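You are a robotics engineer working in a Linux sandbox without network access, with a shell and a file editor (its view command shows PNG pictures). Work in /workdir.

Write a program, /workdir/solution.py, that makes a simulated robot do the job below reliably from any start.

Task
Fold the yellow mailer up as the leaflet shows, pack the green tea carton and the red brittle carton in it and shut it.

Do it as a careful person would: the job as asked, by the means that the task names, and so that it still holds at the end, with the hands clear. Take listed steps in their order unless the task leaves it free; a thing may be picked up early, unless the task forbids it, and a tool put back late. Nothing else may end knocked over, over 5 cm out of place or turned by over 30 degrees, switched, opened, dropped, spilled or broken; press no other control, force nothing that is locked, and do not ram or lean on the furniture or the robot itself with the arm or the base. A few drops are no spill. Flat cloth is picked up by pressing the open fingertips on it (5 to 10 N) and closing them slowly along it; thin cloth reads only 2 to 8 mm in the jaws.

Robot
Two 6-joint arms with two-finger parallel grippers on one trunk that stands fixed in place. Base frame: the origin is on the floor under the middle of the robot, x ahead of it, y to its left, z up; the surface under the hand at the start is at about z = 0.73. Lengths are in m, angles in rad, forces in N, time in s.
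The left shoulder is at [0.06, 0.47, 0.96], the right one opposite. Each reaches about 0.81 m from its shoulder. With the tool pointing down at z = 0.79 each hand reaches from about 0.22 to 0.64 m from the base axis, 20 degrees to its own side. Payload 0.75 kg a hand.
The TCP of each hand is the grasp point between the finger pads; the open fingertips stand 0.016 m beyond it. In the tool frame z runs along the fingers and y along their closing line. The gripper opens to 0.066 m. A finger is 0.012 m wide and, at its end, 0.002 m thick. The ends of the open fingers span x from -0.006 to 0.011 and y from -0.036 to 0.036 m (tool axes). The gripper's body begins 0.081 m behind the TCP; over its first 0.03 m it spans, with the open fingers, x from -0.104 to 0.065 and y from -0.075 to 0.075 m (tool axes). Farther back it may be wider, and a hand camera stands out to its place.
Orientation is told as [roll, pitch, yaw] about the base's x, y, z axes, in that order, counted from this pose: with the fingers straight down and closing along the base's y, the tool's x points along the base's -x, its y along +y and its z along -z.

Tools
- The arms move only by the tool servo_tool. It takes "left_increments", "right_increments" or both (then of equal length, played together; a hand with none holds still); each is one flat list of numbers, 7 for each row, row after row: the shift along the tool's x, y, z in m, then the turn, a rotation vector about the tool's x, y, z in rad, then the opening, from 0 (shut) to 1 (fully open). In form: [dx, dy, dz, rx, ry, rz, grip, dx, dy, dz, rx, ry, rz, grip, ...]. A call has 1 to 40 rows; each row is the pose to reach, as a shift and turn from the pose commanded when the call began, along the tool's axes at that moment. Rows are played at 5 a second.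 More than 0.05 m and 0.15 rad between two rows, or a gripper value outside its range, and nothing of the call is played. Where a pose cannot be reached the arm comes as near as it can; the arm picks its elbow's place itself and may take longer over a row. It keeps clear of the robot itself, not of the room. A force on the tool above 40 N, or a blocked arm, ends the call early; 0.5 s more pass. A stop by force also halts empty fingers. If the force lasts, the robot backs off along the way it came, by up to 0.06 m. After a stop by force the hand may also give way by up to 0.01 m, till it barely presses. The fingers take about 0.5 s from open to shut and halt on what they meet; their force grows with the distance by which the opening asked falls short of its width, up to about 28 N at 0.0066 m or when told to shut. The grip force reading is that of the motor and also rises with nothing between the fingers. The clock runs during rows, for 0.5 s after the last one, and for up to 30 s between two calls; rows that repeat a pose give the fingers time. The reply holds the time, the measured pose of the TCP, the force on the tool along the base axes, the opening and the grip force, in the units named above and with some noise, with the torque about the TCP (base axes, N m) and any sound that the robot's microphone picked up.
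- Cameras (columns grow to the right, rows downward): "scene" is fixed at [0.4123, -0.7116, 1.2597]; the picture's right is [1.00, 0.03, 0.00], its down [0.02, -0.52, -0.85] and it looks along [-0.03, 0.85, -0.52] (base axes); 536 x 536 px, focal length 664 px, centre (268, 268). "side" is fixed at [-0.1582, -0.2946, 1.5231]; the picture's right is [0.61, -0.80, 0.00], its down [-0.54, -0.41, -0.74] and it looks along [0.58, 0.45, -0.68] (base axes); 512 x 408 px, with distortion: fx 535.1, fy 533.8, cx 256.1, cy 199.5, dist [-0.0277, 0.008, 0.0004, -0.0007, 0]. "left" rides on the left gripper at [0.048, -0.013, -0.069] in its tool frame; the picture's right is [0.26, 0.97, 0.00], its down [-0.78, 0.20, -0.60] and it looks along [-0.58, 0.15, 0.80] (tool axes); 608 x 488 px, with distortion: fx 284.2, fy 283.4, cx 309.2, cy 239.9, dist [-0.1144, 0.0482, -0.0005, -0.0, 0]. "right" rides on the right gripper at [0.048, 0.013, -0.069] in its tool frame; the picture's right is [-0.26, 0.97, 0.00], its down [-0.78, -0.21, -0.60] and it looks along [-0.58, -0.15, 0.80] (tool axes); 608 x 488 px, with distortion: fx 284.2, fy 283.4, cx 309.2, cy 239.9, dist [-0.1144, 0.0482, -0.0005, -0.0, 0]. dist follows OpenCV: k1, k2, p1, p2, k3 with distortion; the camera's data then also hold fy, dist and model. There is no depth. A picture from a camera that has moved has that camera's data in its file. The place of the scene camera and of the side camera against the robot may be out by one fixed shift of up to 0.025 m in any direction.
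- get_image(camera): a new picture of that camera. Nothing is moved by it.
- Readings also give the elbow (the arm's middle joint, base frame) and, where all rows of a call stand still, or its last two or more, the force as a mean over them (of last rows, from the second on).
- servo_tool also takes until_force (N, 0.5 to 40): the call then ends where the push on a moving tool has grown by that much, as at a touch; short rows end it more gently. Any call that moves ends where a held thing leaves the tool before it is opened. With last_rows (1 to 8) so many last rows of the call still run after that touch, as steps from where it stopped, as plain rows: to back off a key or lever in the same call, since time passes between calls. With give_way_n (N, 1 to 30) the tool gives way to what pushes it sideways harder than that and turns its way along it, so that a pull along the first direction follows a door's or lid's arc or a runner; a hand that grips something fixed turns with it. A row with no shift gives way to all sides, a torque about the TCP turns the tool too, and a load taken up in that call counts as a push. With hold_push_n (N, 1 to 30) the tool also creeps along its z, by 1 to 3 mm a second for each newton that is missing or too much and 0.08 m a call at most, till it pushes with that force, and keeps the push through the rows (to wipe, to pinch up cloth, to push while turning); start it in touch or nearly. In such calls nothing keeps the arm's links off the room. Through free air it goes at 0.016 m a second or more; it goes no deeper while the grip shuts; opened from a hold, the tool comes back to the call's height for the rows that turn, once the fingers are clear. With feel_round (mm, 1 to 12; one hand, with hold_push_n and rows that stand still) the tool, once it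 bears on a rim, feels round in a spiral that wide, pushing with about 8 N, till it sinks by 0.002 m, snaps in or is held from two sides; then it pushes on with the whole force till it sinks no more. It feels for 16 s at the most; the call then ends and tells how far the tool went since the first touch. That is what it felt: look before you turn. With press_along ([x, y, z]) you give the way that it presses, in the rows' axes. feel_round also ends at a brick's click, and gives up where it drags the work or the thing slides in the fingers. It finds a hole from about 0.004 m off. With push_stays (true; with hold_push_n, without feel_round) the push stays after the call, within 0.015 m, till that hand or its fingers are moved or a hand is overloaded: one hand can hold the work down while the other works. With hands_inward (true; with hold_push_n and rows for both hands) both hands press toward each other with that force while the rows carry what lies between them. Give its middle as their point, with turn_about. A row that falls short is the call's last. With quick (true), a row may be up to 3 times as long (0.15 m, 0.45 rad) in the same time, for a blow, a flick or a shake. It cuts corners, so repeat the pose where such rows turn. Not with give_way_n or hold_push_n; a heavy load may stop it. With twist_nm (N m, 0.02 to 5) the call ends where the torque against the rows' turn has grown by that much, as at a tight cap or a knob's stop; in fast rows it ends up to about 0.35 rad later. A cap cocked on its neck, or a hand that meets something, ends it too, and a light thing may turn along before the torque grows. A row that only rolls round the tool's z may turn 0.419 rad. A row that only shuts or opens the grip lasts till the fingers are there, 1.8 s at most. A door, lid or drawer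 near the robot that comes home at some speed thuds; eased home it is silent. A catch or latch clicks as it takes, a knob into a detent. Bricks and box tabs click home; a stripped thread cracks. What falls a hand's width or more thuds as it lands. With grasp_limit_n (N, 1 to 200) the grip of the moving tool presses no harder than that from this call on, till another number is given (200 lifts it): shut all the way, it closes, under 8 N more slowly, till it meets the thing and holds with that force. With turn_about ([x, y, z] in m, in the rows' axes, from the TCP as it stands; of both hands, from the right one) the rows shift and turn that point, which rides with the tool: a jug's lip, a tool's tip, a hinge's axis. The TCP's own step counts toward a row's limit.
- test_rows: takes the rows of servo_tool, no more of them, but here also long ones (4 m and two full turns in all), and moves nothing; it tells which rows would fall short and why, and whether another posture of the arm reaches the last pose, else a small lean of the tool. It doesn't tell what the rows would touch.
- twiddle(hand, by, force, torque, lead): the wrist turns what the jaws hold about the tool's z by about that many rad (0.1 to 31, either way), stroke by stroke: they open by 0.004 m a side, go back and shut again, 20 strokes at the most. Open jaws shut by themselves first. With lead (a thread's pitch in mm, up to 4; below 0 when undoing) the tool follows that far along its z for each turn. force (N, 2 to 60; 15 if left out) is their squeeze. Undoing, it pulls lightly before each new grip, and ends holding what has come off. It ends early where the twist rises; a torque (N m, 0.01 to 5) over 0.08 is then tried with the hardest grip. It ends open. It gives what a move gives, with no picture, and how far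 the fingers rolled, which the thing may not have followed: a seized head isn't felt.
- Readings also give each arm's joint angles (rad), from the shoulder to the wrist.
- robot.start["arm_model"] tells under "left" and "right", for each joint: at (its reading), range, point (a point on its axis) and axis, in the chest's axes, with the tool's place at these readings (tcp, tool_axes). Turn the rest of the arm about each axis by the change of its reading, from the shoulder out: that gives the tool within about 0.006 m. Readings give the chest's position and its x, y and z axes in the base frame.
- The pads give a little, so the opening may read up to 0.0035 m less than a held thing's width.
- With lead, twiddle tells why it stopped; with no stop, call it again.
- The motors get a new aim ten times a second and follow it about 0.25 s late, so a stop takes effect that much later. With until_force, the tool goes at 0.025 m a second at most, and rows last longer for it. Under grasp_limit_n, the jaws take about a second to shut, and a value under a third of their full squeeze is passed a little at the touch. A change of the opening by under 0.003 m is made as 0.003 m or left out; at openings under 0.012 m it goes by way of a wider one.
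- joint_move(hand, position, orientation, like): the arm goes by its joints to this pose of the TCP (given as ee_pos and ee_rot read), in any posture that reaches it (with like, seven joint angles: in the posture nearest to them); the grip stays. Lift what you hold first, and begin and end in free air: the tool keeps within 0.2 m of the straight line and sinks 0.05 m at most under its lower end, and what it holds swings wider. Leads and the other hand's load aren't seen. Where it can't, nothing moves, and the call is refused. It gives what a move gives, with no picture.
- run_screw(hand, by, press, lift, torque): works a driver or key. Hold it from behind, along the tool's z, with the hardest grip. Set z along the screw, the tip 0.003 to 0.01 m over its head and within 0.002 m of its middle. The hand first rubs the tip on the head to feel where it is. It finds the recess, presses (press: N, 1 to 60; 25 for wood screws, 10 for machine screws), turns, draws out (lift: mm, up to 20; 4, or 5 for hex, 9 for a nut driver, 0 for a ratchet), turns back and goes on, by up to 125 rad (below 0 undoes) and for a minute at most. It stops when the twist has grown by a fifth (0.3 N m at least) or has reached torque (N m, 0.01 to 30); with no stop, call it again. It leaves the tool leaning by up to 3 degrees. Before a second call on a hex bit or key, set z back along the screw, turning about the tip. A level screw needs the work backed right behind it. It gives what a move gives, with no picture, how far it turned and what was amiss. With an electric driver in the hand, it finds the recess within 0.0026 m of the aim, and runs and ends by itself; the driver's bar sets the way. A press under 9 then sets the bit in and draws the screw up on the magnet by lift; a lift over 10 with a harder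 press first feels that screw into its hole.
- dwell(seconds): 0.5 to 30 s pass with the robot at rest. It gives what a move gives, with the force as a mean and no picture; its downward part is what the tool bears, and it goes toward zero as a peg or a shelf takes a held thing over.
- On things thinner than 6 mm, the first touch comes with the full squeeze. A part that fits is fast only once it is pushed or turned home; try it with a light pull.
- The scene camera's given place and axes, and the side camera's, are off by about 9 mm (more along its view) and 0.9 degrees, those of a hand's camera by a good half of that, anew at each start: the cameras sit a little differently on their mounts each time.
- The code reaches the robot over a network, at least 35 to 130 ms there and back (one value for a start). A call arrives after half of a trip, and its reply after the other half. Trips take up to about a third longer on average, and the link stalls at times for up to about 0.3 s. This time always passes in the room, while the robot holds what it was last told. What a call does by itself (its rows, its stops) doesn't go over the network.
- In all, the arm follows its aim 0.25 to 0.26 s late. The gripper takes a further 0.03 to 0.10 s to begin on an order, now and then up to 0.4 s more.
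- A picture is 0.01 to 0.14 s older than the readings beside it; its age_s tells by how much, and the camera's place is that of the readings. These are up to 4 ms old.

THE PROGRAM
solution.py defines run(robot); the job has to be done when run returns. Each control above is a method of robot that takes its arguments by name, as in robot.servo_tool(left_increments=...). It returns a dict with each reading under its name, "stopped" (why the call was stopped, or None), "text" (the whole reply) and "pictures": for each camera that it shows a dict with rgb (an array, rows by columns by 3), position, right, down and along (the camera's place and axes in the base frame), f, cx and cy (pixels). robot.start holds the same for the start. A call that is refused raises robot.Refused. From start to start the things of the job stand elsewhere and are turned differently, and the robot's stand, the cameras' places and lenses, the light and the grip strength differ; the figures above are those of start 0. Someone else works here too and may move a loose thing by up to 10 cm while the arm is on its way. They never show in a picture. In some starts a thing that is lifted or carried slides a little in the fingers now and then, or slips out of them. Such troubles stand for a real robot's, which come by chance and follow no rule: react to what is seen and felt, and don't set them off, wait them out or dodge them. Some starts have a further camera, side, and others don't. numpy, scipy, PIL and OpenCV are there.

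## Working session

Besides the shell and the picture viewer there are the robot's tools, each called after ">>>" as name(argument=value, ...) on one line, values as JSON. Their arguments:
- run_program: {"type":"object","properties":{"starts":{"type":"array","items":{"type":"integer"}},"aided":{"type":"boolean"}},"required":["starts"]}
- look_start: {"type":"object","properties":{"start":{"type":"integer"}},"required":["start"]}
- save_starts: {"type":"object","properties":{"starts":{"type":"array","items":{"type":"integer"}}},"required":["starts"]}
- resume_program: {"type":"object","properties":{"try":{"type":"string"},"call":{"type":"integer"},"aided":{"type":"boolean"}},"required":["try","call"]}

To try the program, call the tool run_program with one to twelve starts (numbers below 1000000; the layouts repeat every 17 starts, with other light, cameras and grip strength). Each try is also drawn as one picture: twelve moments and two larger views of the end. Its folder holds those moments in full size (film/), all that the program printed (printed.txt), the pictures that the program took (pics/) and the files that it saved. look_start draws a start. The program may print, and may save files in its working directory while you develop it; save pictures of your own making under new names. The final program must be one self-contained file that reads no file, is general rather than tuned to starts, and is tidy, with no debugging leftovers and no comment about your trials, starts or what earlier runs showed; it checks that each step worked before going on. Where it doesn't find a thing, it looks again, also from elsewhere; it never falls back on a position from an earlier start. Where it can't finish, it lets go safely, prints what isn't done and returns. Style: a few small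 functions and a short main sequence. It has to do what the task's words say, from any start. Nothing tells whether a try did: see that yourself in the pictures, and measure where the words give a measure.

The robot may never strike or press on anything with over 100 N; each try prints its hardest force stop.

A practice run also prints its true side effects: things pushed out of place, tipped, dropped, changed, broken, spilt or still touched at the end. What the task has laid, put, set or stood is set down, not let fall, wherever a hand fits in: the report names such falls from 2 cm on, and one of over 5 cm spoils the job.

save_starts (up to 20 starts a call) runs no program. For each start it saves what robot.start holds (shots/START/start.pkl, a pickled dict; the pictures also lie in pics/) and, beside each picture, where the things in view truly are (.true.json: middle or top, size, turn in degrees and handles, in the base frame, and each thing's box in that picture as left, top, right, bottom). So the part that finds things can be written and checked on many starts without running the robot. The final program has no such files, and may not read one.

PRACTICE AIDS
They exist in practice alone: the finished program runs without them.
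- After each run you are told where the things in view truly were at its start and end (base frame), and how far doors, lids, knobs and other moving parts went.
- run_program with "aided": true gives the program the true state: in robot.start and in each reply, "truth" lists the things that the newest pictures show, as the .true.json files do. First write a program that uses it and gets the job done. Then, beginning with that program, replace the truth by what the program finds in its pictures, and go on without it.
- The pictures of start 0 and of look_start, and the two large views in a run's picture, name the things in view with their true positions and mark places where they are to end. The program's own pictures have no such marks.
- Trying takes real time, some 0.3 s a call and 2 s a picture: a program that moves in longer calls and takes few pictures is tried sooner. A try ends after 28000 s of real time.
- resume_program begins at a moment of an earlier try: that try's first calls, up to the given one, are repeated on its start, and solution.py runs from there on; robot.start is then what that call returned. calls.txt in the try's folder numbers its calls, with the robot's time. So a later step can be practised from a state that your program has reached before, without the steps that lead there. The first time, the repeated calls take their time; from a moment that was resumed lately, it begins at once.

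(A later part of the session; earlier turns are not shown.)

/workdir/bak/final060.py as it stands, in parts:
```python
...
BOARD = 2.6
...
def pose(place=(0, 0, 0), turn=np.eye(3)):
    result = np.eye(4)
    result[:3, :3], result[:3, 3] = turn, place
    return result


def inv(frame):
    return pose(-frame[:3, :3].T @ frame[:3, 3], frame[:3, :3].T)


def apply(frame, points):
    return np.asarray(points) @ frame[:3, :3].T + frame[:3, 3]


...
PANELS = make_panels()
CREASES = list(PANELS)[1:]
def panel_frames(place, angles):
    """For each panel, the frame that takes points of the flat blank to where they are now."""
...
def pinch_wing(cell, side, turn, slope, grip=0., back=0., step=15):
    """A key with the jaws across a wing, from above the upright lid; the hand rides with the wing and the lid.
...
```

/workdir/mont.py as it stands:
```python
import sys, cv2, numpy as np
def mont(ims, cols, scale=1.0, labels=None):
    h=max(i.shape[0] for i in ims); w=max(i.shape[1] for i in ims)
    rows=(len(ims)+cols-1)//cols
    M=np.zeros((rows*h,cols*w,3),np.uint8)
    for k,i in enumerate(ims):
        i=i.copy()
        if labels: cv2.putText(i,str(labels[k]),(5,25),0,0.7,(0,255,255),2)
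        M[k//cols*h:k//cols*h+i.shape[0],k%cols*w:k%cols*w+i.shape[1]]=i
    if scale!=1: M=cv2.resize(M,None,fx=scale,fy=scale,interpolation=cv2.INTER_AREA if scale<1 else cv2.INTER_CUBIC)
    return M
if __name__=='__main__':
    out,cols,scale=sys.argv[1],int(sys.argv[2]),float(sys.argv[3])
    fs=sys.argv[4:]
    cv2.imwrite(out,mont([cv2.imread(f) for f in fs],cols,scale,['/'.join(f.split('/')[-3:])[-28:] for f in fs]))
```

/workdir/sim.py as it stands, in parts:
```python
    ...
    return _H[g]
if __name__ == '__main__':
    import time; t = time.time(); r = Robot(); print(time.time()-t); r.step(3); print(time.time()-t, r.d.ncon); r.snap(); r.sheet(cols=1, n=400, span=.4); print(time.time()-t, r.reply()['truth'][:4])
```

```bash
cd /workdir && head -5 runs/061_start113/printed.txt | cut -c1-250; ls runs/061_start113/pics | tr '\n' ' '; P=runs/061_start113/pics; python3 mont.py v/a.png 2 1.2 $(ls $P/*_left.png | tail -1) $(ls $P/*_right.png | tail -1) $(ls $P/*_scene.png | sed -n '2p') $(ls $P/*_side.png | sed -n '2p')
```

```text
start 675.6 None []
   left [0.3131, 0.1275, 0.8266] [0.105, -1.196, -0.316] [2.0, -7.9, -4.9] [0.1, 0.16, -0.11] 0.0201 [1.342, 0.565, 0.0, 2.229, -1.85, 1.075, 2.742]
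   right [0.3085, -0.0764, 0.8221] [0.049, -1.169, 0.08] [2.4, 9.1, -6.6] [-0.09, 0.17, 0.12] 0.0201 [1.393, 0.651, 0.0, 1.983, -1.635, 1.072, 2.608]
    {'m': ([0.352, 0.029, 0.733], -91.0, 2), 'm left lid wing': 87.9, 'm right lid wing': 87.9, 'm tuck flap': 55.0, 'm lid': 42.3, 'm back wall': 90.3}
step 12 677.2 None []
390_left.json 390_left.png 392_right.json 392_right.png 393_scene.json 393_scene.png 394_side.json 394_side.png 396_scene.json 396_scene.png 397_side.json 397_side.png 399_scene.json 399_scene.png 400_side.json 400_side.png 402_scene.json 402_scene.png 403_side.json 403_side.png 405_scene.json 405_scene.png 406_side.json 406_side.png 
```

View /workdir/v/a.png

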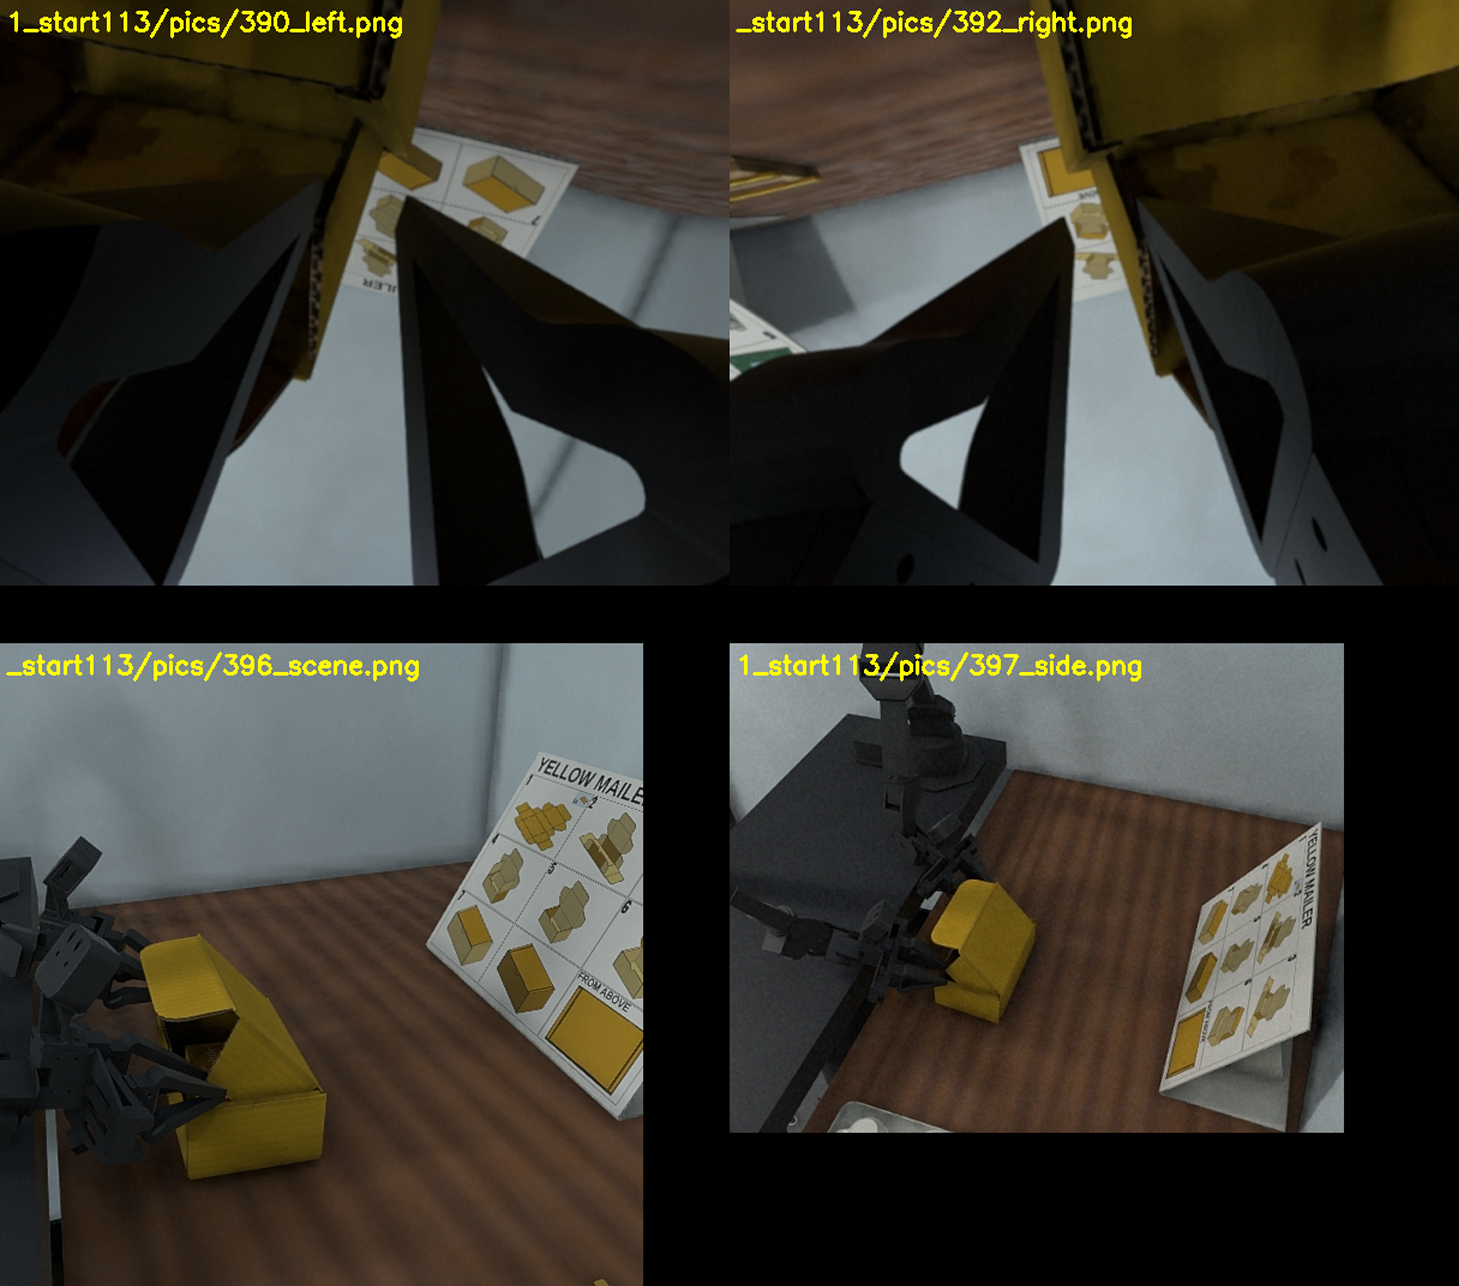

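```bash
cd /workdir && cp bak/final060.py solution.py && grep -n "rail" sim.py rep.py clear.py | cut -c1-260 | head; cat > /tmp/rel.py <<'E'
import sys; sys.path.insert(0,'/workdir'); sys.path.insert(0,'/workdir/bak')
from final060 import *
class C: place=np.eye(4); angles={**dict.fromkeys(CREASES,90.),'lid':12,'back wall':90}
def report(label,k,lid=41,wing=88):
    F=panel_frames(np.eye(4),{**C.angles,'lid':lid,'left lid wing':wing})['left lid wing']
    o=np.array(PANELS['left lid wing'].outline); X,Y=np.mgrid[120:230:.5,82:139:.5]; P=np.c_[X.ravel(),Y.ravel()]
    m=np.zeros((500,300),np.uint8); cv2.fillPoly(m,[np.int32(o[:,::-1]*2)],1); P=P[m[(P[:,0]*2).astype(int),(P[:,1]*2).astype(int)]>0]
    T=apply(inv(k.pose)@F,np.c_[P,np.full(len(P),BOARD/2)]/1000)*1000
    inward=np.sign(-k.pose[1,1]); y=T[:,1]*inward; half=k.grip*33
    w=6+np.maximum(16-T[:,2],0)*.1
    ins=(np.abs(T[:,0]-3)<w)&(T[:,2]<16)
    d=np.hypot(np.maximum(np.abs(T[:,0]-3)-w,0),np.maximum(T[:,2]-16,0)).min()
    tip=apply(k.pose,[.003,0,.016])*1000
    print(label,'tip',tip.round(1), 'inner clear %.1f outer clear %.1f depth %.0f'%(half-1.3-y[ins].max(),half-1.3+y[ins].min(),16-T[ins,2].min()) if ins.any() else 'free by %.1f'%d, 'wrist',(apply(k.pose,[0,0,-.19])*1000).round(), 'rail y', (apply(k.pose,[0,inward*.075,-.081])[1]*1000).round())
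if __name__=='__main__':
  for a in [(98,40),(90,40,.15),(84,40,.3),(84,42,.3,17),(84,44,.3,34),(90,40,.5),(90,42,.5,17),(90,44,.5,34),(90,45,.5,34),(88,40,.5),(88,44,.5,34)]:
    report(a,pinch_wing(C,'left',*a))
E
python3 /tmp/rel.py
```

```text
sim.py:59:        x += f'<body name="{h} tool" pos="{S(k.T0[:3, 3])}" quat="{S(quat(k.T0[:3, :3]))}" gravcomp="1">' + box('rail', -28, 28, -75, 75, 97, 115) + box('motor', -35, 15, -20, 20, 115, 200) + box('block', -112, -35, -22, 22, 113, 155) + box('cam', 28
sim.py:85:        N = [m.geom(i).name for i in range(m.ngeom)]; arm = lambda n: n.split()[-1] in ('upper', 'fore', 'rail', 'motor', 'block', 'cam', 'finger1', 'finger-1')
sim.py:103:            na, nb = m.geom(a).name, m.geom(b).name; arm = [n.split()[-1] in ('upper', 'fore', 'rail', 'motor', 'block', 'cam', 'finger1', 'finger-1') for n in (na, nb)]
clear.py:11:PARTS = {s: dict(rail=box(-28, 28, -75, 75, 97, 115), motor=box(-35, 15, -20, 20, 115, 200), block=box(-112, -35, -22, 22, 113, 155), cam=box(28, 65, y-12, y+12, 85, 110)) for s, y in (('left', -13), ('right', 13))}
(98, 40) tip [-15.   72.2  84. ] inner clear 3.5 outer clear -13.0 depth 29 wrist [-196.  121.  170.] rail y 22.0
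(90, 40, 0.15) tip [-15.3  78.3  83.7] inner clear 2.6 outer clear -1.7 depth 27 wrist [-196.  127.  170.] rail y 29.0
(84, 40, 0.3) tip [-15.1  83.9  83.9] inner clear 3.3 outer clear 8.8 depth 26 wrist [-197.  123.  172.] rail y 29.0
(84, 42, 0.3, 17) tip [-31.1  87.2  87.8] inner clear 3.5 outer clear 11.8 depth 10 wrist [-216.  126.  169.] rail y 32.0
(84, 44, 0.3, 34) tip [-47.4  90.4  90.7] free by 6.9 wrist [-235.  130.  165.] rail y 35.0
(90, 40, 0.5) tip [-15.3  78.3  83.7] inner clear 14.2 outer clear 9.8 depth 27 wrist [-196.  127.  170.] rail y 29.0
(90, 42, 0.5, 17) tip [-31.1  82.4  87.5] inner clear 14.3 outer clear 13.6 depth 11 wrist [-215.  131.  167.] rail y 33.0
(90, 44, 0.5, 34) tip [-47.3  86.4  90.3] free by 5.9 wrist [-234.  135.  163.] rail y 37.0
(90, 45, 0.5, 34) tip [-47.7  86.4  88.5] free by 5.8 wrist [-235.  135.  158.] rail y 37.0
(88, 40, 0.5) tip [-15.3  80.2  83.7] inner clear 12.8 outer clear 11.7 depth 27 wrist [-197.  126.  170.] rail y 29.0
(88, 44, 0.5, 34) tip [-47.3  87.8  90.4] free by 6.3 wrist [-234.  133.  164.] rail y 36.0
```

```bash
cd /workdir && cat p/h_shut.py && cat /tmp/rel.py && cat /tmp/st.py && cat mkp && cat p/x21.py
```

```text
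# ---------------------------------------------------------------- shutting

SHUTTING_PLACE = on_table(0.364, 0.026, 0)
WINGS = ('left lid wing', 'right lid wing')


def lid_slope(cell):
    """How far the lid leans over the box from upright."""
    return cell.angles['lid'] + cell.angles['back wall'] - 90


def with_lid(cell, slope):
    """The crease angles with the lid at this slope."""
    return {**cell.angles, 'lid': slope + 90 - cell.angles['back wall']}


def fold_tuck(cell, angle=118):
    """The right hand holds the lid; the left one pinches the tuck flap from the side and turns it about its crease."""
    def flap(turn, grip=0., back=0., step=12):
        frame = cell.frames(**{'tuck flap': turn})['tuck flap']
        return backed(key('left', frame, (265, 44, BOARD / 2), -96, 90, 0, grip, step=step), back)

    def lid(y, grip, step=12):
        return key('right', cell.place, swung('lid', (186, y, BOARD / 2), cell.angles), -90, 66, -90, grip, step=step)
    if cell.angles['tuck flap'] > 45:
        return
    slide_box(cell, SHUTTING_PLACE, 0.007)
    now, shut = cell.angles['tuck flap'], (0.6, 0.3, 0, 0, 0)
    cell.move(left=[flap(now, 1, 70, None), flap(now, 1, step=20)], right=[lid(175, 0.9, None), lid(64, 0.9, 20)])
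    cell.move(options=FIRM, left=[flap(now, grip) for grip in shut], right=[lid(64, grip) for grip in shut]); say(cell, 'pinched', 'left')
    cell.move(left=[flap(turn) for turn in np.linspace(now, angle, 12)[1:]]); say(cell, 'twist', 'left')
    way = [flap(angle)] * 8 + [flap(turn) for turn in np.linspace(angle, angle / 2, 6)]
    cell.move(left=way + [flap(angle / 2, grip) for grip in (0.3, 0.6, 0.6)] + [flap(angle / 2, 0.6, 80, 25)]); say(cell, 'tuck free', 'left')
    cell.move(right=[lid(64, grip) for grip in (0.3, 0.7, 0.7)] + [lid(175, 0.7, 25)])
    survey(cell, 'left', 'lid', 'tuck flap')
    check(cell.angles['tuck flap'] > 45, 'the tuck flap is not folded')


def pinch_wing(cell, side, turn, slope, grip=0., back=0., step=15):
    """A key with the jaws across a wing, from above the upright lid; the hand rides with the wing and the lid.

    The left wing, softer for having been bent before, is held on a shorter lever. As the wings come to face
    each other, the hands lean apart to leave room for their rails.
    """
    upright, apart = with_lid(cell, 0), np.interp(turn, (68, 90), (0, 11))
    spot = (181, 127 - 1.2 * SIDES[side], BOARD / 2)
    tip = swung('left lid wing', spot, {**upright, 'left lid wing': turn}) - (0, apart / 3, 0)
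    frame = about((0, -1, 0), slope, swung('lid', (121.5, 0, BOARD / 2), upright))
    frame = cell.place @ frame @ about((-SIDES[side], 0, 0), apart, tip * (1, SIDES[side], 1))
    push = (0, -apart / 6 * (grip == 0), 0)
    return backed(key(side, frame, tip, min(turn, 81) - 90, 25, -90, grip, push=push, step=step), back)


def wings_are_in(cell):
    """The lower the lid, the less a wing that is left outside can hang down, and the less is seen of one inside."""
    slope = lid_slope(cell)
    return slope > 78 or slope > 30 and min(cell.angles[wing] for wing in WINGS) > np.interp(slope, (45, 65), (76, 45))


def take_wings(cell, *sides):
    slope, ways = lid_slope(cell), {}
    for side in sides:
        now = cell.angles[side + ' lid wing']
        opened = np.interp(now, (30, 80), (0.8, 0.35))
        way = [(now, slope, opened, 55, None), (now, slope, opened)]
        way += [(now, slope, part * opened) for part in (0.6, 0.25, 0, 0, 0)]
        ways[side] = [aloft(cell, side)] + [pinch_wing(cell, side, *one) for one in way]
    cell.move(options=FIRM, **ways); say(cell, 'pinched', sides[0])
    check(all(pinched(cell, side, 0.011) for side in sides), 'the wings are not in the fingers')


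def set_lid(cell, high, deepest=80):
    """Bends the lid well down by its left wing, so that it will sink by itself, and hands it to the right hand."""
    def at(slope, grip=0., back=0., step=15):
        angles = {**with_lid(cell, slope), 'left lid wing': np.interp(slope, (40, 80), (0, -12))}
        frame = cell.frames(**angles)['left lid wing']
        return backed(key('left', frame, (192, 108, BOARD / 2), -96, 90, 0, grip, step=step), back)
    now = lid_slope(cell)
    way = [at(now, 1, 70, None), at(now, 1, step=20)] + [at(now, grip) for grip in (0.6, 0.3, 0, 0, 0)]
    cell.move(options=FIRM, left=way, right=[aloft(cell, 'right')]); say(cell, 'side pinch', 'left')
    check(pinched(cell, 'left'), 'the wing is not in the fingers')
    cell.move(left=[at(slope) for slope in np.linspace(now, deepest, 10)[1:]] + [at(deepest)] * 20); say(cell, 'lid down', 'left')
    cell.move(left=[at(slope) for slope in np.linspace(deepest, high, 9)[1:]]); say(cell, 'lid up', 'left')
    cell.angles = {**with_lid(cell, high), 'left lid wing': 0}
    survey(cell, 'right')
    take_wings(cell, 'right')
    cell.move(left=[at(high, grip) for grip in (0.3, 0.7, 0.7)] + [at(high, 0.7, 70, 25)]); say(cell, 'handed', 'left')


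def tuck_wings(cell, high=12, low=40, angle=98):
    """Pinches both wings, turns them in at once, so that the box feels no net twist, and takes them down into the box.

    Fingers that have lost their wing would be caught behind it, so they go back up before they open.
    """
    def both(keys, options=None):
        cell.move(options=options, **{side: [pinch_wing(cell, side, *one) for one in keys] for side in SIDES})
    slide_box(cell, SHUTTING_PLACE, 0.012)
    if cell.angles['left lid wing'] < 30:
        set_lid(cell, high)
        take_wings(cell, 'left')
    else:
        take_wings(cell, *SIDES)
    cell.move(**{side: [pinch_wing(cell, side, turn, high) for turn in np.linspace(cell.angles[wing], 68, 11)]
                 for side, wing in zip(SIDES, WINGS)}); say(cell, 'twist', 'left')
    both([(68, high)] * 2 + [(turn, high) for turn in np.linspace(68, angle, 7)], {'grasp_limit_n': 4}); say(cell, 'cocked', 'left'); say(cell, 'cocked', 'right')
    both([(angle, lowered) for lowered in np.linspace(high, low, 9)[1:]] + [(angle, low)] * 3); say(cell, 'low', 'left')
    if not all(pinched(cell, side, 0.011) for side in SIDES):
        both([(angle, raised) for raised in np.linspace(low, high, 9)]); say(cell, 'raised', 'left')
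        both([(90, high, 0.15)] + [(80, high, 0.3)] * 3 + [(76, high, 0.3, 55)], FIRM); say(cell, 'let go', 'left')
        raise Trouble('a wing has slipped out of the fingers')
    both([(90, low, 0.15)] + [(84, low, 0.3)] * 4 + [(84, low + 4, 0.3, 34)], FIRM); say(cell, 'wings free', 'left')
    cell.move(**{side: [shifted(cell, side, (0, sign * 50, 8)), shifted(cell, side, (0, sign * 110, 40))]
                 for side, sign in SIDES.items()})
    cell.angles = {**with_lid(cell, low - 3), **dict.fromkeys(WINGS, 87)}
    survey(cell, 'right', 'lid', *WINGS)
    check(wings_are_in(cell), 'the wings are not inside')


def over_box(cell, tip, tilt, width=0., push=(0, 0, 0), step=8):
    """A key for the right hand from above, with the jaws along x and the front fingertip at a place."""
    frame = cell.place @ pose(tip / 1000) @ about((0, -1, 0), tilt)
    held = key('right', frame, (width / 2, 0, 2), -90, 32, -90, width / 66, step=step)
    return held._replace(push=cell.place[:3, :3] @ push)


def behind_box(cell, x=0., y=0., **more):
    """A key with the back of the shut left fingers flat along the back wall."""
    tip = swung('back wall', (96, 8, -3), cell.angles) + (x, y, y / 3)
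    return key('left', cell.place, tip, -114.6, 70, -99, **more)


def tuck_is_in(cell):
    return cell.angles['tuck flap'] > 76 and lid_slope(cell) > 56


def steer_tuck(cell, deepest=120):
    """One fingertip bends the tuck flap until its edge is behind the front wall; the other lowers the lid."""
    def at(slope, tuck, clear=4., off=0., step=7):
        angles = {**with_lid(cell, slope), 'tuck flap': tuck}
        front = swung('tuck flap', (np.interp(slope, (55, 70), (272, 266)), 28, -off), angles)
        x, _, z = swung('lid', (193, 28, -clear - off), angles) - front
        push = np.array([np.interp(tuck, (70, 115), (0, 3)), 0, -4 * (clear <= 0)]) * (off == 0)
        return over_box(cell, front, max(0, np.degrees(np.arctan2(z, x))), min(66, np.hypot(x, z)), push, step)
    slide_box(cell, SHUTTING_PLACE, 0.018)
    slope, tuck = lid_slope(cell), cell.angles['tuck flap']
    way = [behind_box(cell, 25, 130, step=None), behind_box(cell, 14, 10, step=25), behind_box(cell, step=6)]
    over = key('right', cell.place, (-20, 110, 230), -50, 20, -90, 1, step=None)
    cell.move(right=[over, at(slope, tuck, 10, 50, None)], left=[beside(cell, 'left', -99, 220)] + way); say(cell, 'backed', 'left')
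    way = [at(slope + share * (46 - slope), tuck + share * (deepest - tuck)) for share in np.linspace(0, 1, 10)]
    cell.move(right=[at(slope, tuck, 10, 12, 20)] + way + way[-1:] * 2); say(cell, 'bent', 'right')
    cell.move(right=[at(48, deepest, 2), at(54, deepest, 0), at(62, deepest, 0)] + [at(62, deepest, 0)] * 2); say(cell, 'in', 'right')
    cell.move(right=[at(70, deepest - 6, 0)] * 2); say(cell, 'in', 'right')
    cell.move(right=[at(70, 100, 0, 4, 5), at(70, 100, 0, 15)])
    cell.move(right=[shifted(cell, 'right', (-20, 0, 70))],
              left=[behind_box(cell, 14, 10, step=8), behind_box(cell, 25, 130, step=25)])
    cell.angles = {**with_lid(cell, 67), 'tuck flap': 100}
    survey(cell, 'right', 'lid', 'tuck flap', *WINGS)
    check(tuck_is_in(cell) and wings_are_in(cell), 'the tuck flap is not inside')


def press_lid(cell):
    def at(slope, clear=3., **more):
        return over_box(cell, swung('lid', (212, 0, -clear), with_lid(cell, slope)), 5, **more)
    now = lid_slope(cell)
    way = [at(now, 60, step=None), at(now, 20, step=25)] + [at(slope) for slope in np.linspace(now, 90, 4)]
    cell.move(right=way + [at(90, push=-UP * 5)] * 25); say(cell, 'pressed', 'right')
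    cell.move(right=[at(90), at(90, 15, step=4), at(90, 90, step=25)])
    cell.move(**{side: [aloft(cell, side)] for side in SIDES})
    cell.angles = {**with_lid(cell, 89), 'tuck flap': 90}
    survey(cell, 'right', 'lid', 'tuck flap')
    check(lid_slope(cell) > 84 and tuck_is_in(cell), 'the lid does not stay shut')


def shut(cell):
    if not wings_are_in(cell):
        tuck_wings(cell)
    if not tuck_is_in(cell):
        steer_tuck(cell)
    press_lid(cell)
import sys; sys.path.insert(0,'/workdir'); sys.path.insert(0,'/workdir/bak')
from final060 import *
class C: place=np.eye(4); angles={**dict.fromkeys(CREASES,90.),'lid':12,'back wall':90}
def report(label,k,lid=41,wing=88):
    F=panel_frames(np.eye(4),{**C.angles,'lid':lid,'left lid wing':wing})['left lid wing']
    o=np.array(PANELS['left lid wing'].outline); X,Y=np.mgrid[120:230:.5,82:139:.5]; P=np.c_[X.ravel(),Y.ravel()]
    m=np.zeros((500,300),np.uint8); cv2.fillPoly(m,[np.int32(o[:,::-1]*2)],1); P=P[m[(P[:,0]*2).astype(int),(P[:,1]*2).astype(int)]>0]
    T=apply(inv(k.pose)@F,np.c_[P,np.full(len(P),BOARD/2)]/1000)*1000
    inward=np.sign(-k.pose[1,1]); y=T[:,1]*inward; half=k.grip*33
    w=6+np.maximum(16-T[:,2],0)*.1
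    ins=(np.abs(T[:,0]-3)<w)&(T[:,2]<16)
    d=np.hypot(np.maximum(np.abs(T[:,0]-3)-w,0),np.maximum(T[:,2]-16,0)).min()
    tip=apply(k.pose,[.003,0,.016])*1000
    print(label,'tip',tip.round(1), 'inner clear %.1f outer clear %.1f depth %.0f'%(half-1.3-y[ins].max(),half-1.3+y[ins].min(),16-T[ins,2].min()) if ins.any() else 'free by %.1f'%d, 'wrist',(apply(k.pose,[0,0,-.19])*1000).round(), 'rail y', (apply(k.pose,[0,inward*.075,-.081])[1]*1000).round())
if __name__=='__main__':
  for a in [(98,40),(90,40,.15),(84,40,.3),(84,42,.3,17),(84,44,.3,34),(90,40,.5),(90,42,.5,17),(90,44,.5,34),(90,45,.5,34),(88,40,.5),(88,44,.5,34)]:
    report(a,pinch_wing(C,'left',*a))
import glob,re,pickle,numpy as np
for d in sorted(glob.glob('runs/05[679]_start*')):
    L=open(d+'/log.txt').read().split('\n')
    T={}
    f=open(d+'/track.pkl','rb')
    while 1:
        try: n,t,st,x=pickle.load(f); T[n]=(st,x)
        except EOFError: break
    for i,l in enumerate(L):
        if ' wings free ' in l:
            n=int(l.split()[0]); see=[m for m in L[:i] if 'SEE' in m][-1].split()[4]
            a=T[n][1]; b=T[n+1][1] if n+1 in T else a
            print(d[5:],see,'L',(np.array(a['left']['ee_pos'])*1000).round().astype(int),'%.2f'%a['left']['ee_rot'][1],'R',(np.array(a['right']['ee_pos'])*1000).round().astype(int),'%.2f'%a['right']['ee_rot'][1],'Fy %.0f %.0f'%(a['left']['contact_force'][1],a['right']['contact_force'][1]),'Fx %.0f %.0f'%(a['left']['contact_force'][0],a['right']['contact_force'][0]), l.split('|')[1], 'next', [m for m in L[i:] if 'SEE' in m][0].split()[6])
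#!/bin/bash
cd /workdir; cat p/[a-w]_*.py p/dev.py "$@" > solution.py; python3 -m py_compile solution.py; date
def H(): 'hits' in globals() and hits()
def go(cell, first=0, last=99):
    CELL[:] = [cell]
    for number, (name, step, loose) in list(enumerate(STEPS))[first:last]:
        print('##', number, name, flush=True)
        try: persist(cell, step, loose)
        except Trouble: print('NOT DONE', name); return
        H(); keep(cell, f's{number+1}')
        if 'save' in globals(): save(f's{number+1}')
    print('DONE'); cell.robot.dwell(seconds=5); peek(cell, 'scene')
def run(robot):
    quiet(); go(Cell(Spy(robot)))
```

```bash
cd /workdir && cat p/e_moves.py && cat p/b_arm.py && cat p/m_main.py
```

```text
# ---------------------------------------------------------------- moving the hands and the mailer

UP = np.array([0., 0., 1.])
GENTLE, FIRM = {'grasp_limit_n': 7}, {'grasp_limit_n': 200}


def swung(panel, point, angles):
    """Where a point of the flat blank (mm) lies in the mailer's frame at these crease angles."""
    return apply(panel_frames(np.eye(4), angles)[panel], np.array(point) / 1000) * 1000


def backed(held, distance):
    """A key, drawn back along the fingers (mm)."""
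    return held._replace(pose=held.pose @ pose((0, 0, -distance / 1000)))


def shifted(cell, side, shift, step=30):
    """A key that shifts a hand (mm, along the base axes) and eases its push."""
    arm = cell.arms[side]
    return Key(pose(np.array(shift) / 1000) @ arm.forward(arm.goal), arm.grip, np.zeros(3), step / 1000)


def away(cell, side, distance=100):
    """Keys that ease a hand's push and draw it straight back along its fingers."""
    here = shifted(cell, side, (0, 0, 0))
    return [here, backed(here, distance)]


def beside(cell, side, spin=180, y=180):
    return key(side, cell.place, (0, y, 130), -90, 40, spin, step=None)


def aloft(cell, side):
    """A key high beside the mailer, from which the hand's camera sees it."""
    return key(side, cell.place, (-10, 190, 170), -85, 32, 180, 1, step=None)


def press(cell, side, x, y, toward, lean, spin, grip=0., force=22):
    """Keys that hold the blank down with the fingertips."""
    def at(height, **more):
        tip = (x, y + (height - BOARD) * np.tan(np.radians(lean)) / 2, height)
        return key(side, cell.place, tip, toward, lean, spin, grip, **more)
    return [at(90, step=None), at(12, step=30), at(BOARD, step=5), at(BOARD, push=-UP * force)]


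def drag(cell, target):
    """Slides the blank over the table under the fingertips of both hands."""
    here, spots, ways = cell.place, {}, {}

    def at(side, spot, place, height, push=(0, 0, 0), step=12):
        tip = apply(place, np.array([spot[0], SIDES[side] * spot[1], height]) / 1000)
        return key(side, pose(tip), (0, 0, 0), -90, 25 if side == 'left' else 42, 180, push=push, step=step)

    def suits(side, spot):
        hand = at(side, spot, here, 0).pose
        return hand[0, 3] > max(0.275, here[0, 3] - 0.045) and cell.arms[side].reaches(hand)
    for side in SIDES:
        spots[side] = max(((0, 130), (85, 120), (-85, 120), (185, 115)), key=partial(suits, side))
    cell.move(**{side: [at(side, spot, here, 90, step=None)] for side, spot in spots.items()})
    for side, spot in spots.items():
        on = partial(at, side, spot)
        shift = gap(on(target, 0).pose, on(here, 0).pose)[:3] * (1, SIDES[side], 1)
        pull = 2.5 * shift / max(np.linalg.norm(shift), 0.01) - UP * 7
        way = [on(here, 14, step=38), on(here, BOARD, step=4), on(here, BOARD, -UP * 7)]
        way += [on(moved(here, part * gap(target, here)), BOARD, pull, 30) for part in np.linspace(0, 1, 13)[1:]]
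        ways[side] = way + [way[-1], on(target, BOARD, -UP * 4), on(target, BOARD), on(target, 90, step=30)]
    note('drag', spots); cell.move(**ways)
    cell.place = target
    survey(cell, 'left')


def bring(cell, target, slack=0.008):
    """Drags the blank until it lies at the target, aiming past it by as much as the last drag fell short."""
    lag, stride = np.repeat((0.004, 0.02), 3), np.repeat((0.06, 0.4), 3)
    for _ in range(6):
        if not lies_at(cell, target, slack):
            miss = gap(target, cell.place)
            aim = moved(cell.place, np.clip(miss + np.clip(2 * miss, -lag, lag), -stride, stride))
            drag(cell, aim)
            lag = np.minimum(0.8 * np.abs(gap(aim, cell.place)), stride / 4)
    check(lies_at(cell, target, slack), 'the mailer does not slide into place')


def pinch_front_wall(cell, side, height=0., grip=0., force=12., **more):
    return key(side, cell.place, (-56.5, 42, 42 + height), -90, 32, -90, grip, push=-UP * force, **more)


def pinched(cell, side, most=0.007):
    return 0.0008 < cell.arms[side].width < most


def hold_box(cell, side, target, slack):
    """Pinches the front wall, slides the mailer to the target if need be, and holds it down there."""
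    way = [pinch_front_wall(cell, side, 60, 0.7, 0, step=None), pinch_front_wall(cell, side, 0, 0.7, 0, step=20)]
    cell.move(options=FIRM, **{side: way + [pinch_front_wall(cell, side, 0, grip, 0) for grip in (0.3, 0, 0, 0)]}); say(cell, 'pinch', side)
    check(pinched(cell, side), 'the front wall is not in the fingers')
    if not lies_at(cell, target, slack):
        cell.place = target
    cell.move(**{side: [pinch_front_wall(cell, side, force=0), pinch_front_wall(cell, side)]})


def leave_front_wall(cell, side):
    way = [pinch_front_wall(cell, side, 0, grip, 0) for grip in (0, 0.3, 0.6, 0.6)]
    return way + [pinch_front_wall(cell, side, 60, 0.6, 0, step=25)]


def slide_box(cell, target, slack):
    """Slides the folded box to the target between the fingertips of both hands.

    The farther right the box stands, the steeper the right hand comes, to stay above the things on that side.
    """
    def at(side, back=0., force=0., **more):
        lean = np.interp(cell.place[1, 3], (-0.04, 0.015), (20, 45)) if side == 'right' else 45
        return backed(key(side, cell.place, (-20, 95, 42), -90, lean, 180, push=(0, -force, 0), **more), back)
    for _ in range(3):
        if not lies_at(cell, target, slack):
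            cell.move(**{side: [at(side, 95, step=None)] for side in SIDES})
            cell.move(**{side: [at(side, 15, step=25), at(side, step=5), at(side, force=6)] for side in SIDES}); say(cell, 'hug', 'left'); say(cell, 'hug', 'right')
            cell.place = target
            cell.move(**{side: [at(side, force=6)] * 3 + [at(side), at(side, 15, step=8), at(side, 95, step=25)]
                         for side in SIDES})
            survey(cell, 'left')
    check(lies_at(cell, target, 2 * slack), 'the box does not slide into place')
# ---------------------------------------------------------------- the arms

JOINTS = [0, 1, 3, 4, 5, 6]
STIFFNESS = np.array([100, 265, 227, 40, 80, 20.])
PLAY = np.array([.004, .012, .009, .0055, .003, .007])
SAG = np.array([0, .04, .031, .112, .062, 0])
POINTING_DOWN = np.diag([-1., 1., -1.])

Key = namedtuple('Key', 'pose grip push step')


def camera_pose(picture):
    axes = np.array([picture['right'], picture['down'], picture['along']]).T
    return pose(picture['position'], Rotation.from_matrix(axes).as_matrix())


class Arm:
    """One arm's kinematics, its calibration and what it was last told."""

    def __init__(self, start, side):
        model, chest = start['arm_model'][side], np.array(start['chest position'])
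        self.side = side
        self.home = np.array(model['at'])[JOINTS]
        self.limits = np.array(model['range'])[JOINTS].T + [[0.02], [-0.02]]
        self.points = np.array(model['point'])[JOINTS] + chest
        self.axes = unit(np.array(model['axis'])[JOINTS])
        self.tool = pose(model['tcp'] + chest, Rotation.from_matrix(np.array(model['tool_axes']).T).as_matrix())
        self.offsets = np.zeros(6)
        self.grip = min(1., start[side + '_width'] / OPENING)
        self.read(start)
        self.restart()
        self.mount = self.stated_mount = inv(self.reading) @ camera_pose(start['pictures'][side])

    def read(self, reply):
        turn = Rotation.from_euler('xyz', reply[self.side + '_ee_rot']).as_matrix() @ POINTING_DOWN
        self.reading = pose(reply[self.side + '_ee_pos'], turn)
        self.joints = self.solve(self.reading, np.array(reply[self.side + '_joint angles'])[JOINTS], 0.1)[0]
        self.width = reply[self.side + '_width']

    def restart(self):
        """At the start and after a stop the measured pose is the commanded one, and the robot allows for the sag."""
        self.command, self.goal = self.reading, self.joints + self.offsets
        self.lead, self.push = np.zeros(6), np.zeros(3)
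        self.allowance = self.strain(self.joints, self.push)

    def chain(self, joints):
        """The tool's pose and the Jacobian."""
        frame, points, axes = np.eye(4), [], []
        for point, axis, angle in zip(self.points, self.axes, joints - self.home):
            points.append(apply(frame, point))
            axes.append(frame[:3, :3] @ axis)
            turn = exp(axis * angle)
            frame = frame @ pose(point - turn @ point, turn)
        frame = frame @ self.tool
        return frame, np.r_[np.cross(axes, frame[:3, 3] - points).T, np.transpose(axes)]

    def forward(self, joints):
        return self.chain(joints)[0]

    def solve(self, target, joints, slack=0.):
        """The joints for a pose, near the given ones, and whether they reach it."""
        for _ in range(50):
            frame, jacobian = self.chain(joints)
            miss = gap(target, frame)
            if np.abs(miss).max() < 1e-5:
                return joints, True
            change = np.linalg.solve(jacobian.T @ jacobian + 1e-5 * np.eye(6), jacobian.T @ miss)
            joints = joints + change * min(1, 0.3 / np.abs(change).max())
            joints = np.clip(joints, self.limits[0] - slack, self.limits[1] + slack)
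        return joints, False

    def posture(self, target):
        """Joints for a pose with the wrist bent down, whatever the present ones are."""
        for swing, roll in product((0, SIDES[self.side] * 1.2), (0, 2, -2)):
            joints, reached = self.solve(target, np.array([0.9, 0.5, 1.2, swing, 1.2, roll]))
            if reached and abs(joints[3]) < 2.2 and joints[4] > -0.3:
                return joints
        raise Trouble(f'the {self.side} hand cannot reach {target[:3, 3].round(3)}')

    def reaches(self, target):
        with suppress(Trouble):
            return np.abs(self.posture(target) - self.limits).min() > 0.08
        return False

    def where(self):
        return self.forward(self.joints + self.offsets)

    def route(self, keys):
        """Rows (joints, grip, push) through the keys: straight, or by the joints for a key with no step."""
        rows, joints, grip, push = [], self.goal, self.grip, self.push
        for key in keys:
            begin = self.forward(joints)
            if key.step is None:
                way = [joints, self.posture(key.pose)]
            else:
                way, change = [joints], gap(key.pose, begin)
                sizes = np.linalg.norm([change[:3] / key.step, change[3:] / 0.12, (key.push - push) / 8], axis=1)
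                count = max(1, int(np.ceil(sizes.max())))
                for part in np.outer(np.arange(1, count + 1) / count, change):
                    reached, found = self.solve(moved(begin, part), way[-1])
                    check(found, f'the {self.side} hand cannot reach {key.pose[:3, 3].round(3)}')
                    way.append(reached)
            way = [row for a, b in zip(way, way[1:]) for row in self.between(a, b)]
            for part, row in zip(np.arange(1, len(way) + 1) / len(way), way):
                rows.append((row, grip + part * (key.grip - grip), push + part * (key.push - push)))
            joints, grip, push = rows[-1]
        return rows

    def between(self, a, b):
        """Evenly spaced joints from a to b, close enough for the rows' limits."""
        for count in range(max(1, int(np.abs(b - a).max() / 0.2)), 200):
            way = np.linspace(a, b, count + 1)
            poses = [self.forward(joints) for joints in way]
            steps = np.array([gap(p, q) for p, q in zip(poses, poses[1:])])
            if np.all(np.linalg.norm(steps.reshape(-1, 2, 3), axis=2) < (0.038, 0.125)):
                break
        return list(way[1:])

    def rejoin(self, rows):
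        """The rows, with a way to the first one from where the arm has stopped."""
        return [(joints, *rows[0][1:]) for joints in self.between(self.goal, rows[0][0])] + rows[1:]

    def strain(self, joints, push):
        """How far the joints give way under the arm's weight and a push."""
        frame, jacobian = self.chain(joints)
        levers = jacobian[2] + np.cross(0.09 * frame[:3, 2], jacobian[3:].T)[:, 2]
        return SAG * levers + push @ jacobian[:3] / STIFFNESS

    def aim(self):
        """The pose to command for the goal, led on for the joints' friction and strain."""
        return self.forward(self.goal - self.offsets + self.lead + self.strain(self.goal, self.push) - self.allowance)

    def increments(self, rows):
        """The rows as servo_tool takes them."""
        numbers, origin = [], inv(self.command)
        for joints, self.grip, self.push in rows:
            self.lead = np.clip(self.lead + 3 * (joints - self.goal), -PLAY, PLAY)
            self.goal = joints
            change = gap(self.aim(), self.command)
            excess = np.linalg.norm([change[:3] / 0.048, change[3:] / 0.145], axis=1).max()
            self.command = moved(self.command, change / max(1, excess))
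            step = origin @ self.command
            numbers += [*step[:3, 3], *log(step[:3, :3]), np.clip(self.grip, 0, 1)]
        return [float(number) for number in numbers]


def key(side, frame, tip, toward, lean, spin=0, grip=0., finger=0, push=(0, 0, 0), step=12):
    """A pose of the hand with a fingertip at a place (mm) in a frame; mirrored for the right side.

    The fingers point down, leaning toward an azimuth. With spin 0 or 180 the jaws lie in the plane of
    the lean, and finger is 1 for the lower tip, -1 for the upper one and 0 for the middle between them.
    """
    mirror = np.diag([1, SIDES[side], 1])
    slant = about((0, 0, 1), toward - 90) @ about((1, 0, 0), lean)
    turn = slant[:3, :3] @ POINTING_DOWN @ exp([0, 0, np.radians(spin)])
    point = np.array([0.003, -finger * np.cos(np.radians(spin)) * (grip * OPENING / 2 + 0.0005), 0.016])
    local = pose(mirror @ (np.array(tip) / 1000 - turn @ point), mirror @ turn @ mirror)
    return Key(frame @ local, grip, frame[:3, :3] @ mirror @ push, step and step / 1000)


# ---------------------------------------------------------------- the job

def withdraw(cell):
    """Lets go of whatever the hands hold, a carton only once it is down, and takes them clear."""
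    for carton in (RED, GREEN):
        if holds(cell, carton):
            height = (cell.arms[carton.side].where()[2, 3] - TABLE) * 1000 - 23
            with suppress(Trouble):
                cell.move(True, {'until_force': 20}, **{carton.side: [shifted(cell, carton.side, (0, 0, -height), 8)]})
    for side in SIDES:
        here = shifted(cell, side, (0, 0, 0))
        opened = max(here.grip, min(1, cell.arms[side].width / OPENING + 0.2))
        with suppress(Trouble):
            cell.move(options=FIRM, **{side: [here._replace(grip=opened)] * 4})
        for shift in (unit(0.4 * UP - here.pose[:3, 2]) * 70, UP * 60):
            with suppress(Trouble):
                cell.move(**{side: [shifted(cell, side, shift)]})
    for side in SIDES:
        with suppress(Trouble):
            cell.move(**{side: [key(side, on_table(0.36, 0.1, 0), (-10, 210, 190), -85, 32, 180, 1, step=None)]})


def look_anew(cell, loose):
    """Finds the mailer again after a mishap, first from afar and then from close by; these creases may have moved."""
    survey(cell, 'left', *loose)
    cell.move(**{side: [aloft(cell, side)] for side in SIDES})
    survey(cell, 'left', *loose)


def persist(cell, step, loose):
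    """Does a step, and tries again after a mishap."""
    cell.clicks = 0
    for cell.attempt in range(5):
        try:
            if cell.attempt and step is not calibrate:
                look_anew(cell, loose)
            return step(cell)
        except Trouble as trouble:
            print(f'Trouble: {trouble}.'); say(cell, 'TROUBLE')
            withdraw(cell)
    raise Trouble('gave up')


STEPS = (
    ('find the mailer', calibrate, ()),
    ('put the red carton aside', partial(park, carton=RED), ()),
    ('put the green carton aside', partial(park, carton=GREEN), ()),
    ('lift the lid', lift_lid, ('back wall', 'left lid wing')),
    ('raise the front wall', raise_front_wall, ('back wall', 'front wall', 'left lid wing')),
    ('raise the back wall', raise_back_wall, ('back wall', 'front wall')),
    ('fold the left side', partial(fold_side, side='left'), ('back wall', *side_creases('left'))),
    ('fold the right side', partial(fold_side, side='right'), side_creases('right')),
    ('fetch the red carton', fetch_red, ()),
    ('pack the green carton', partial(pack, carton=GREEN, level=0.0026), ()),
    ('pack the red carton', partial(pack, carton=RED, level=0.0216), ()),
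    ('fold the tuck flap', fold_tuck, ('lid', 'tuck flap')),
    ('shut the lid', shut, ('lid', 'tuck flap', *WINGS)))


def run(robot):
    cell = Cell(robot)
    for number, (_, step, loose) in enumerate(STEPS):
        try:
            persist(cell, step, loose)
        except Trouble:
            print('Not done:', '; '.join(name for name, _, _ in STEPS[number:]) + '.')
            return
    print('The mailer is folded, packed and shut.')
```

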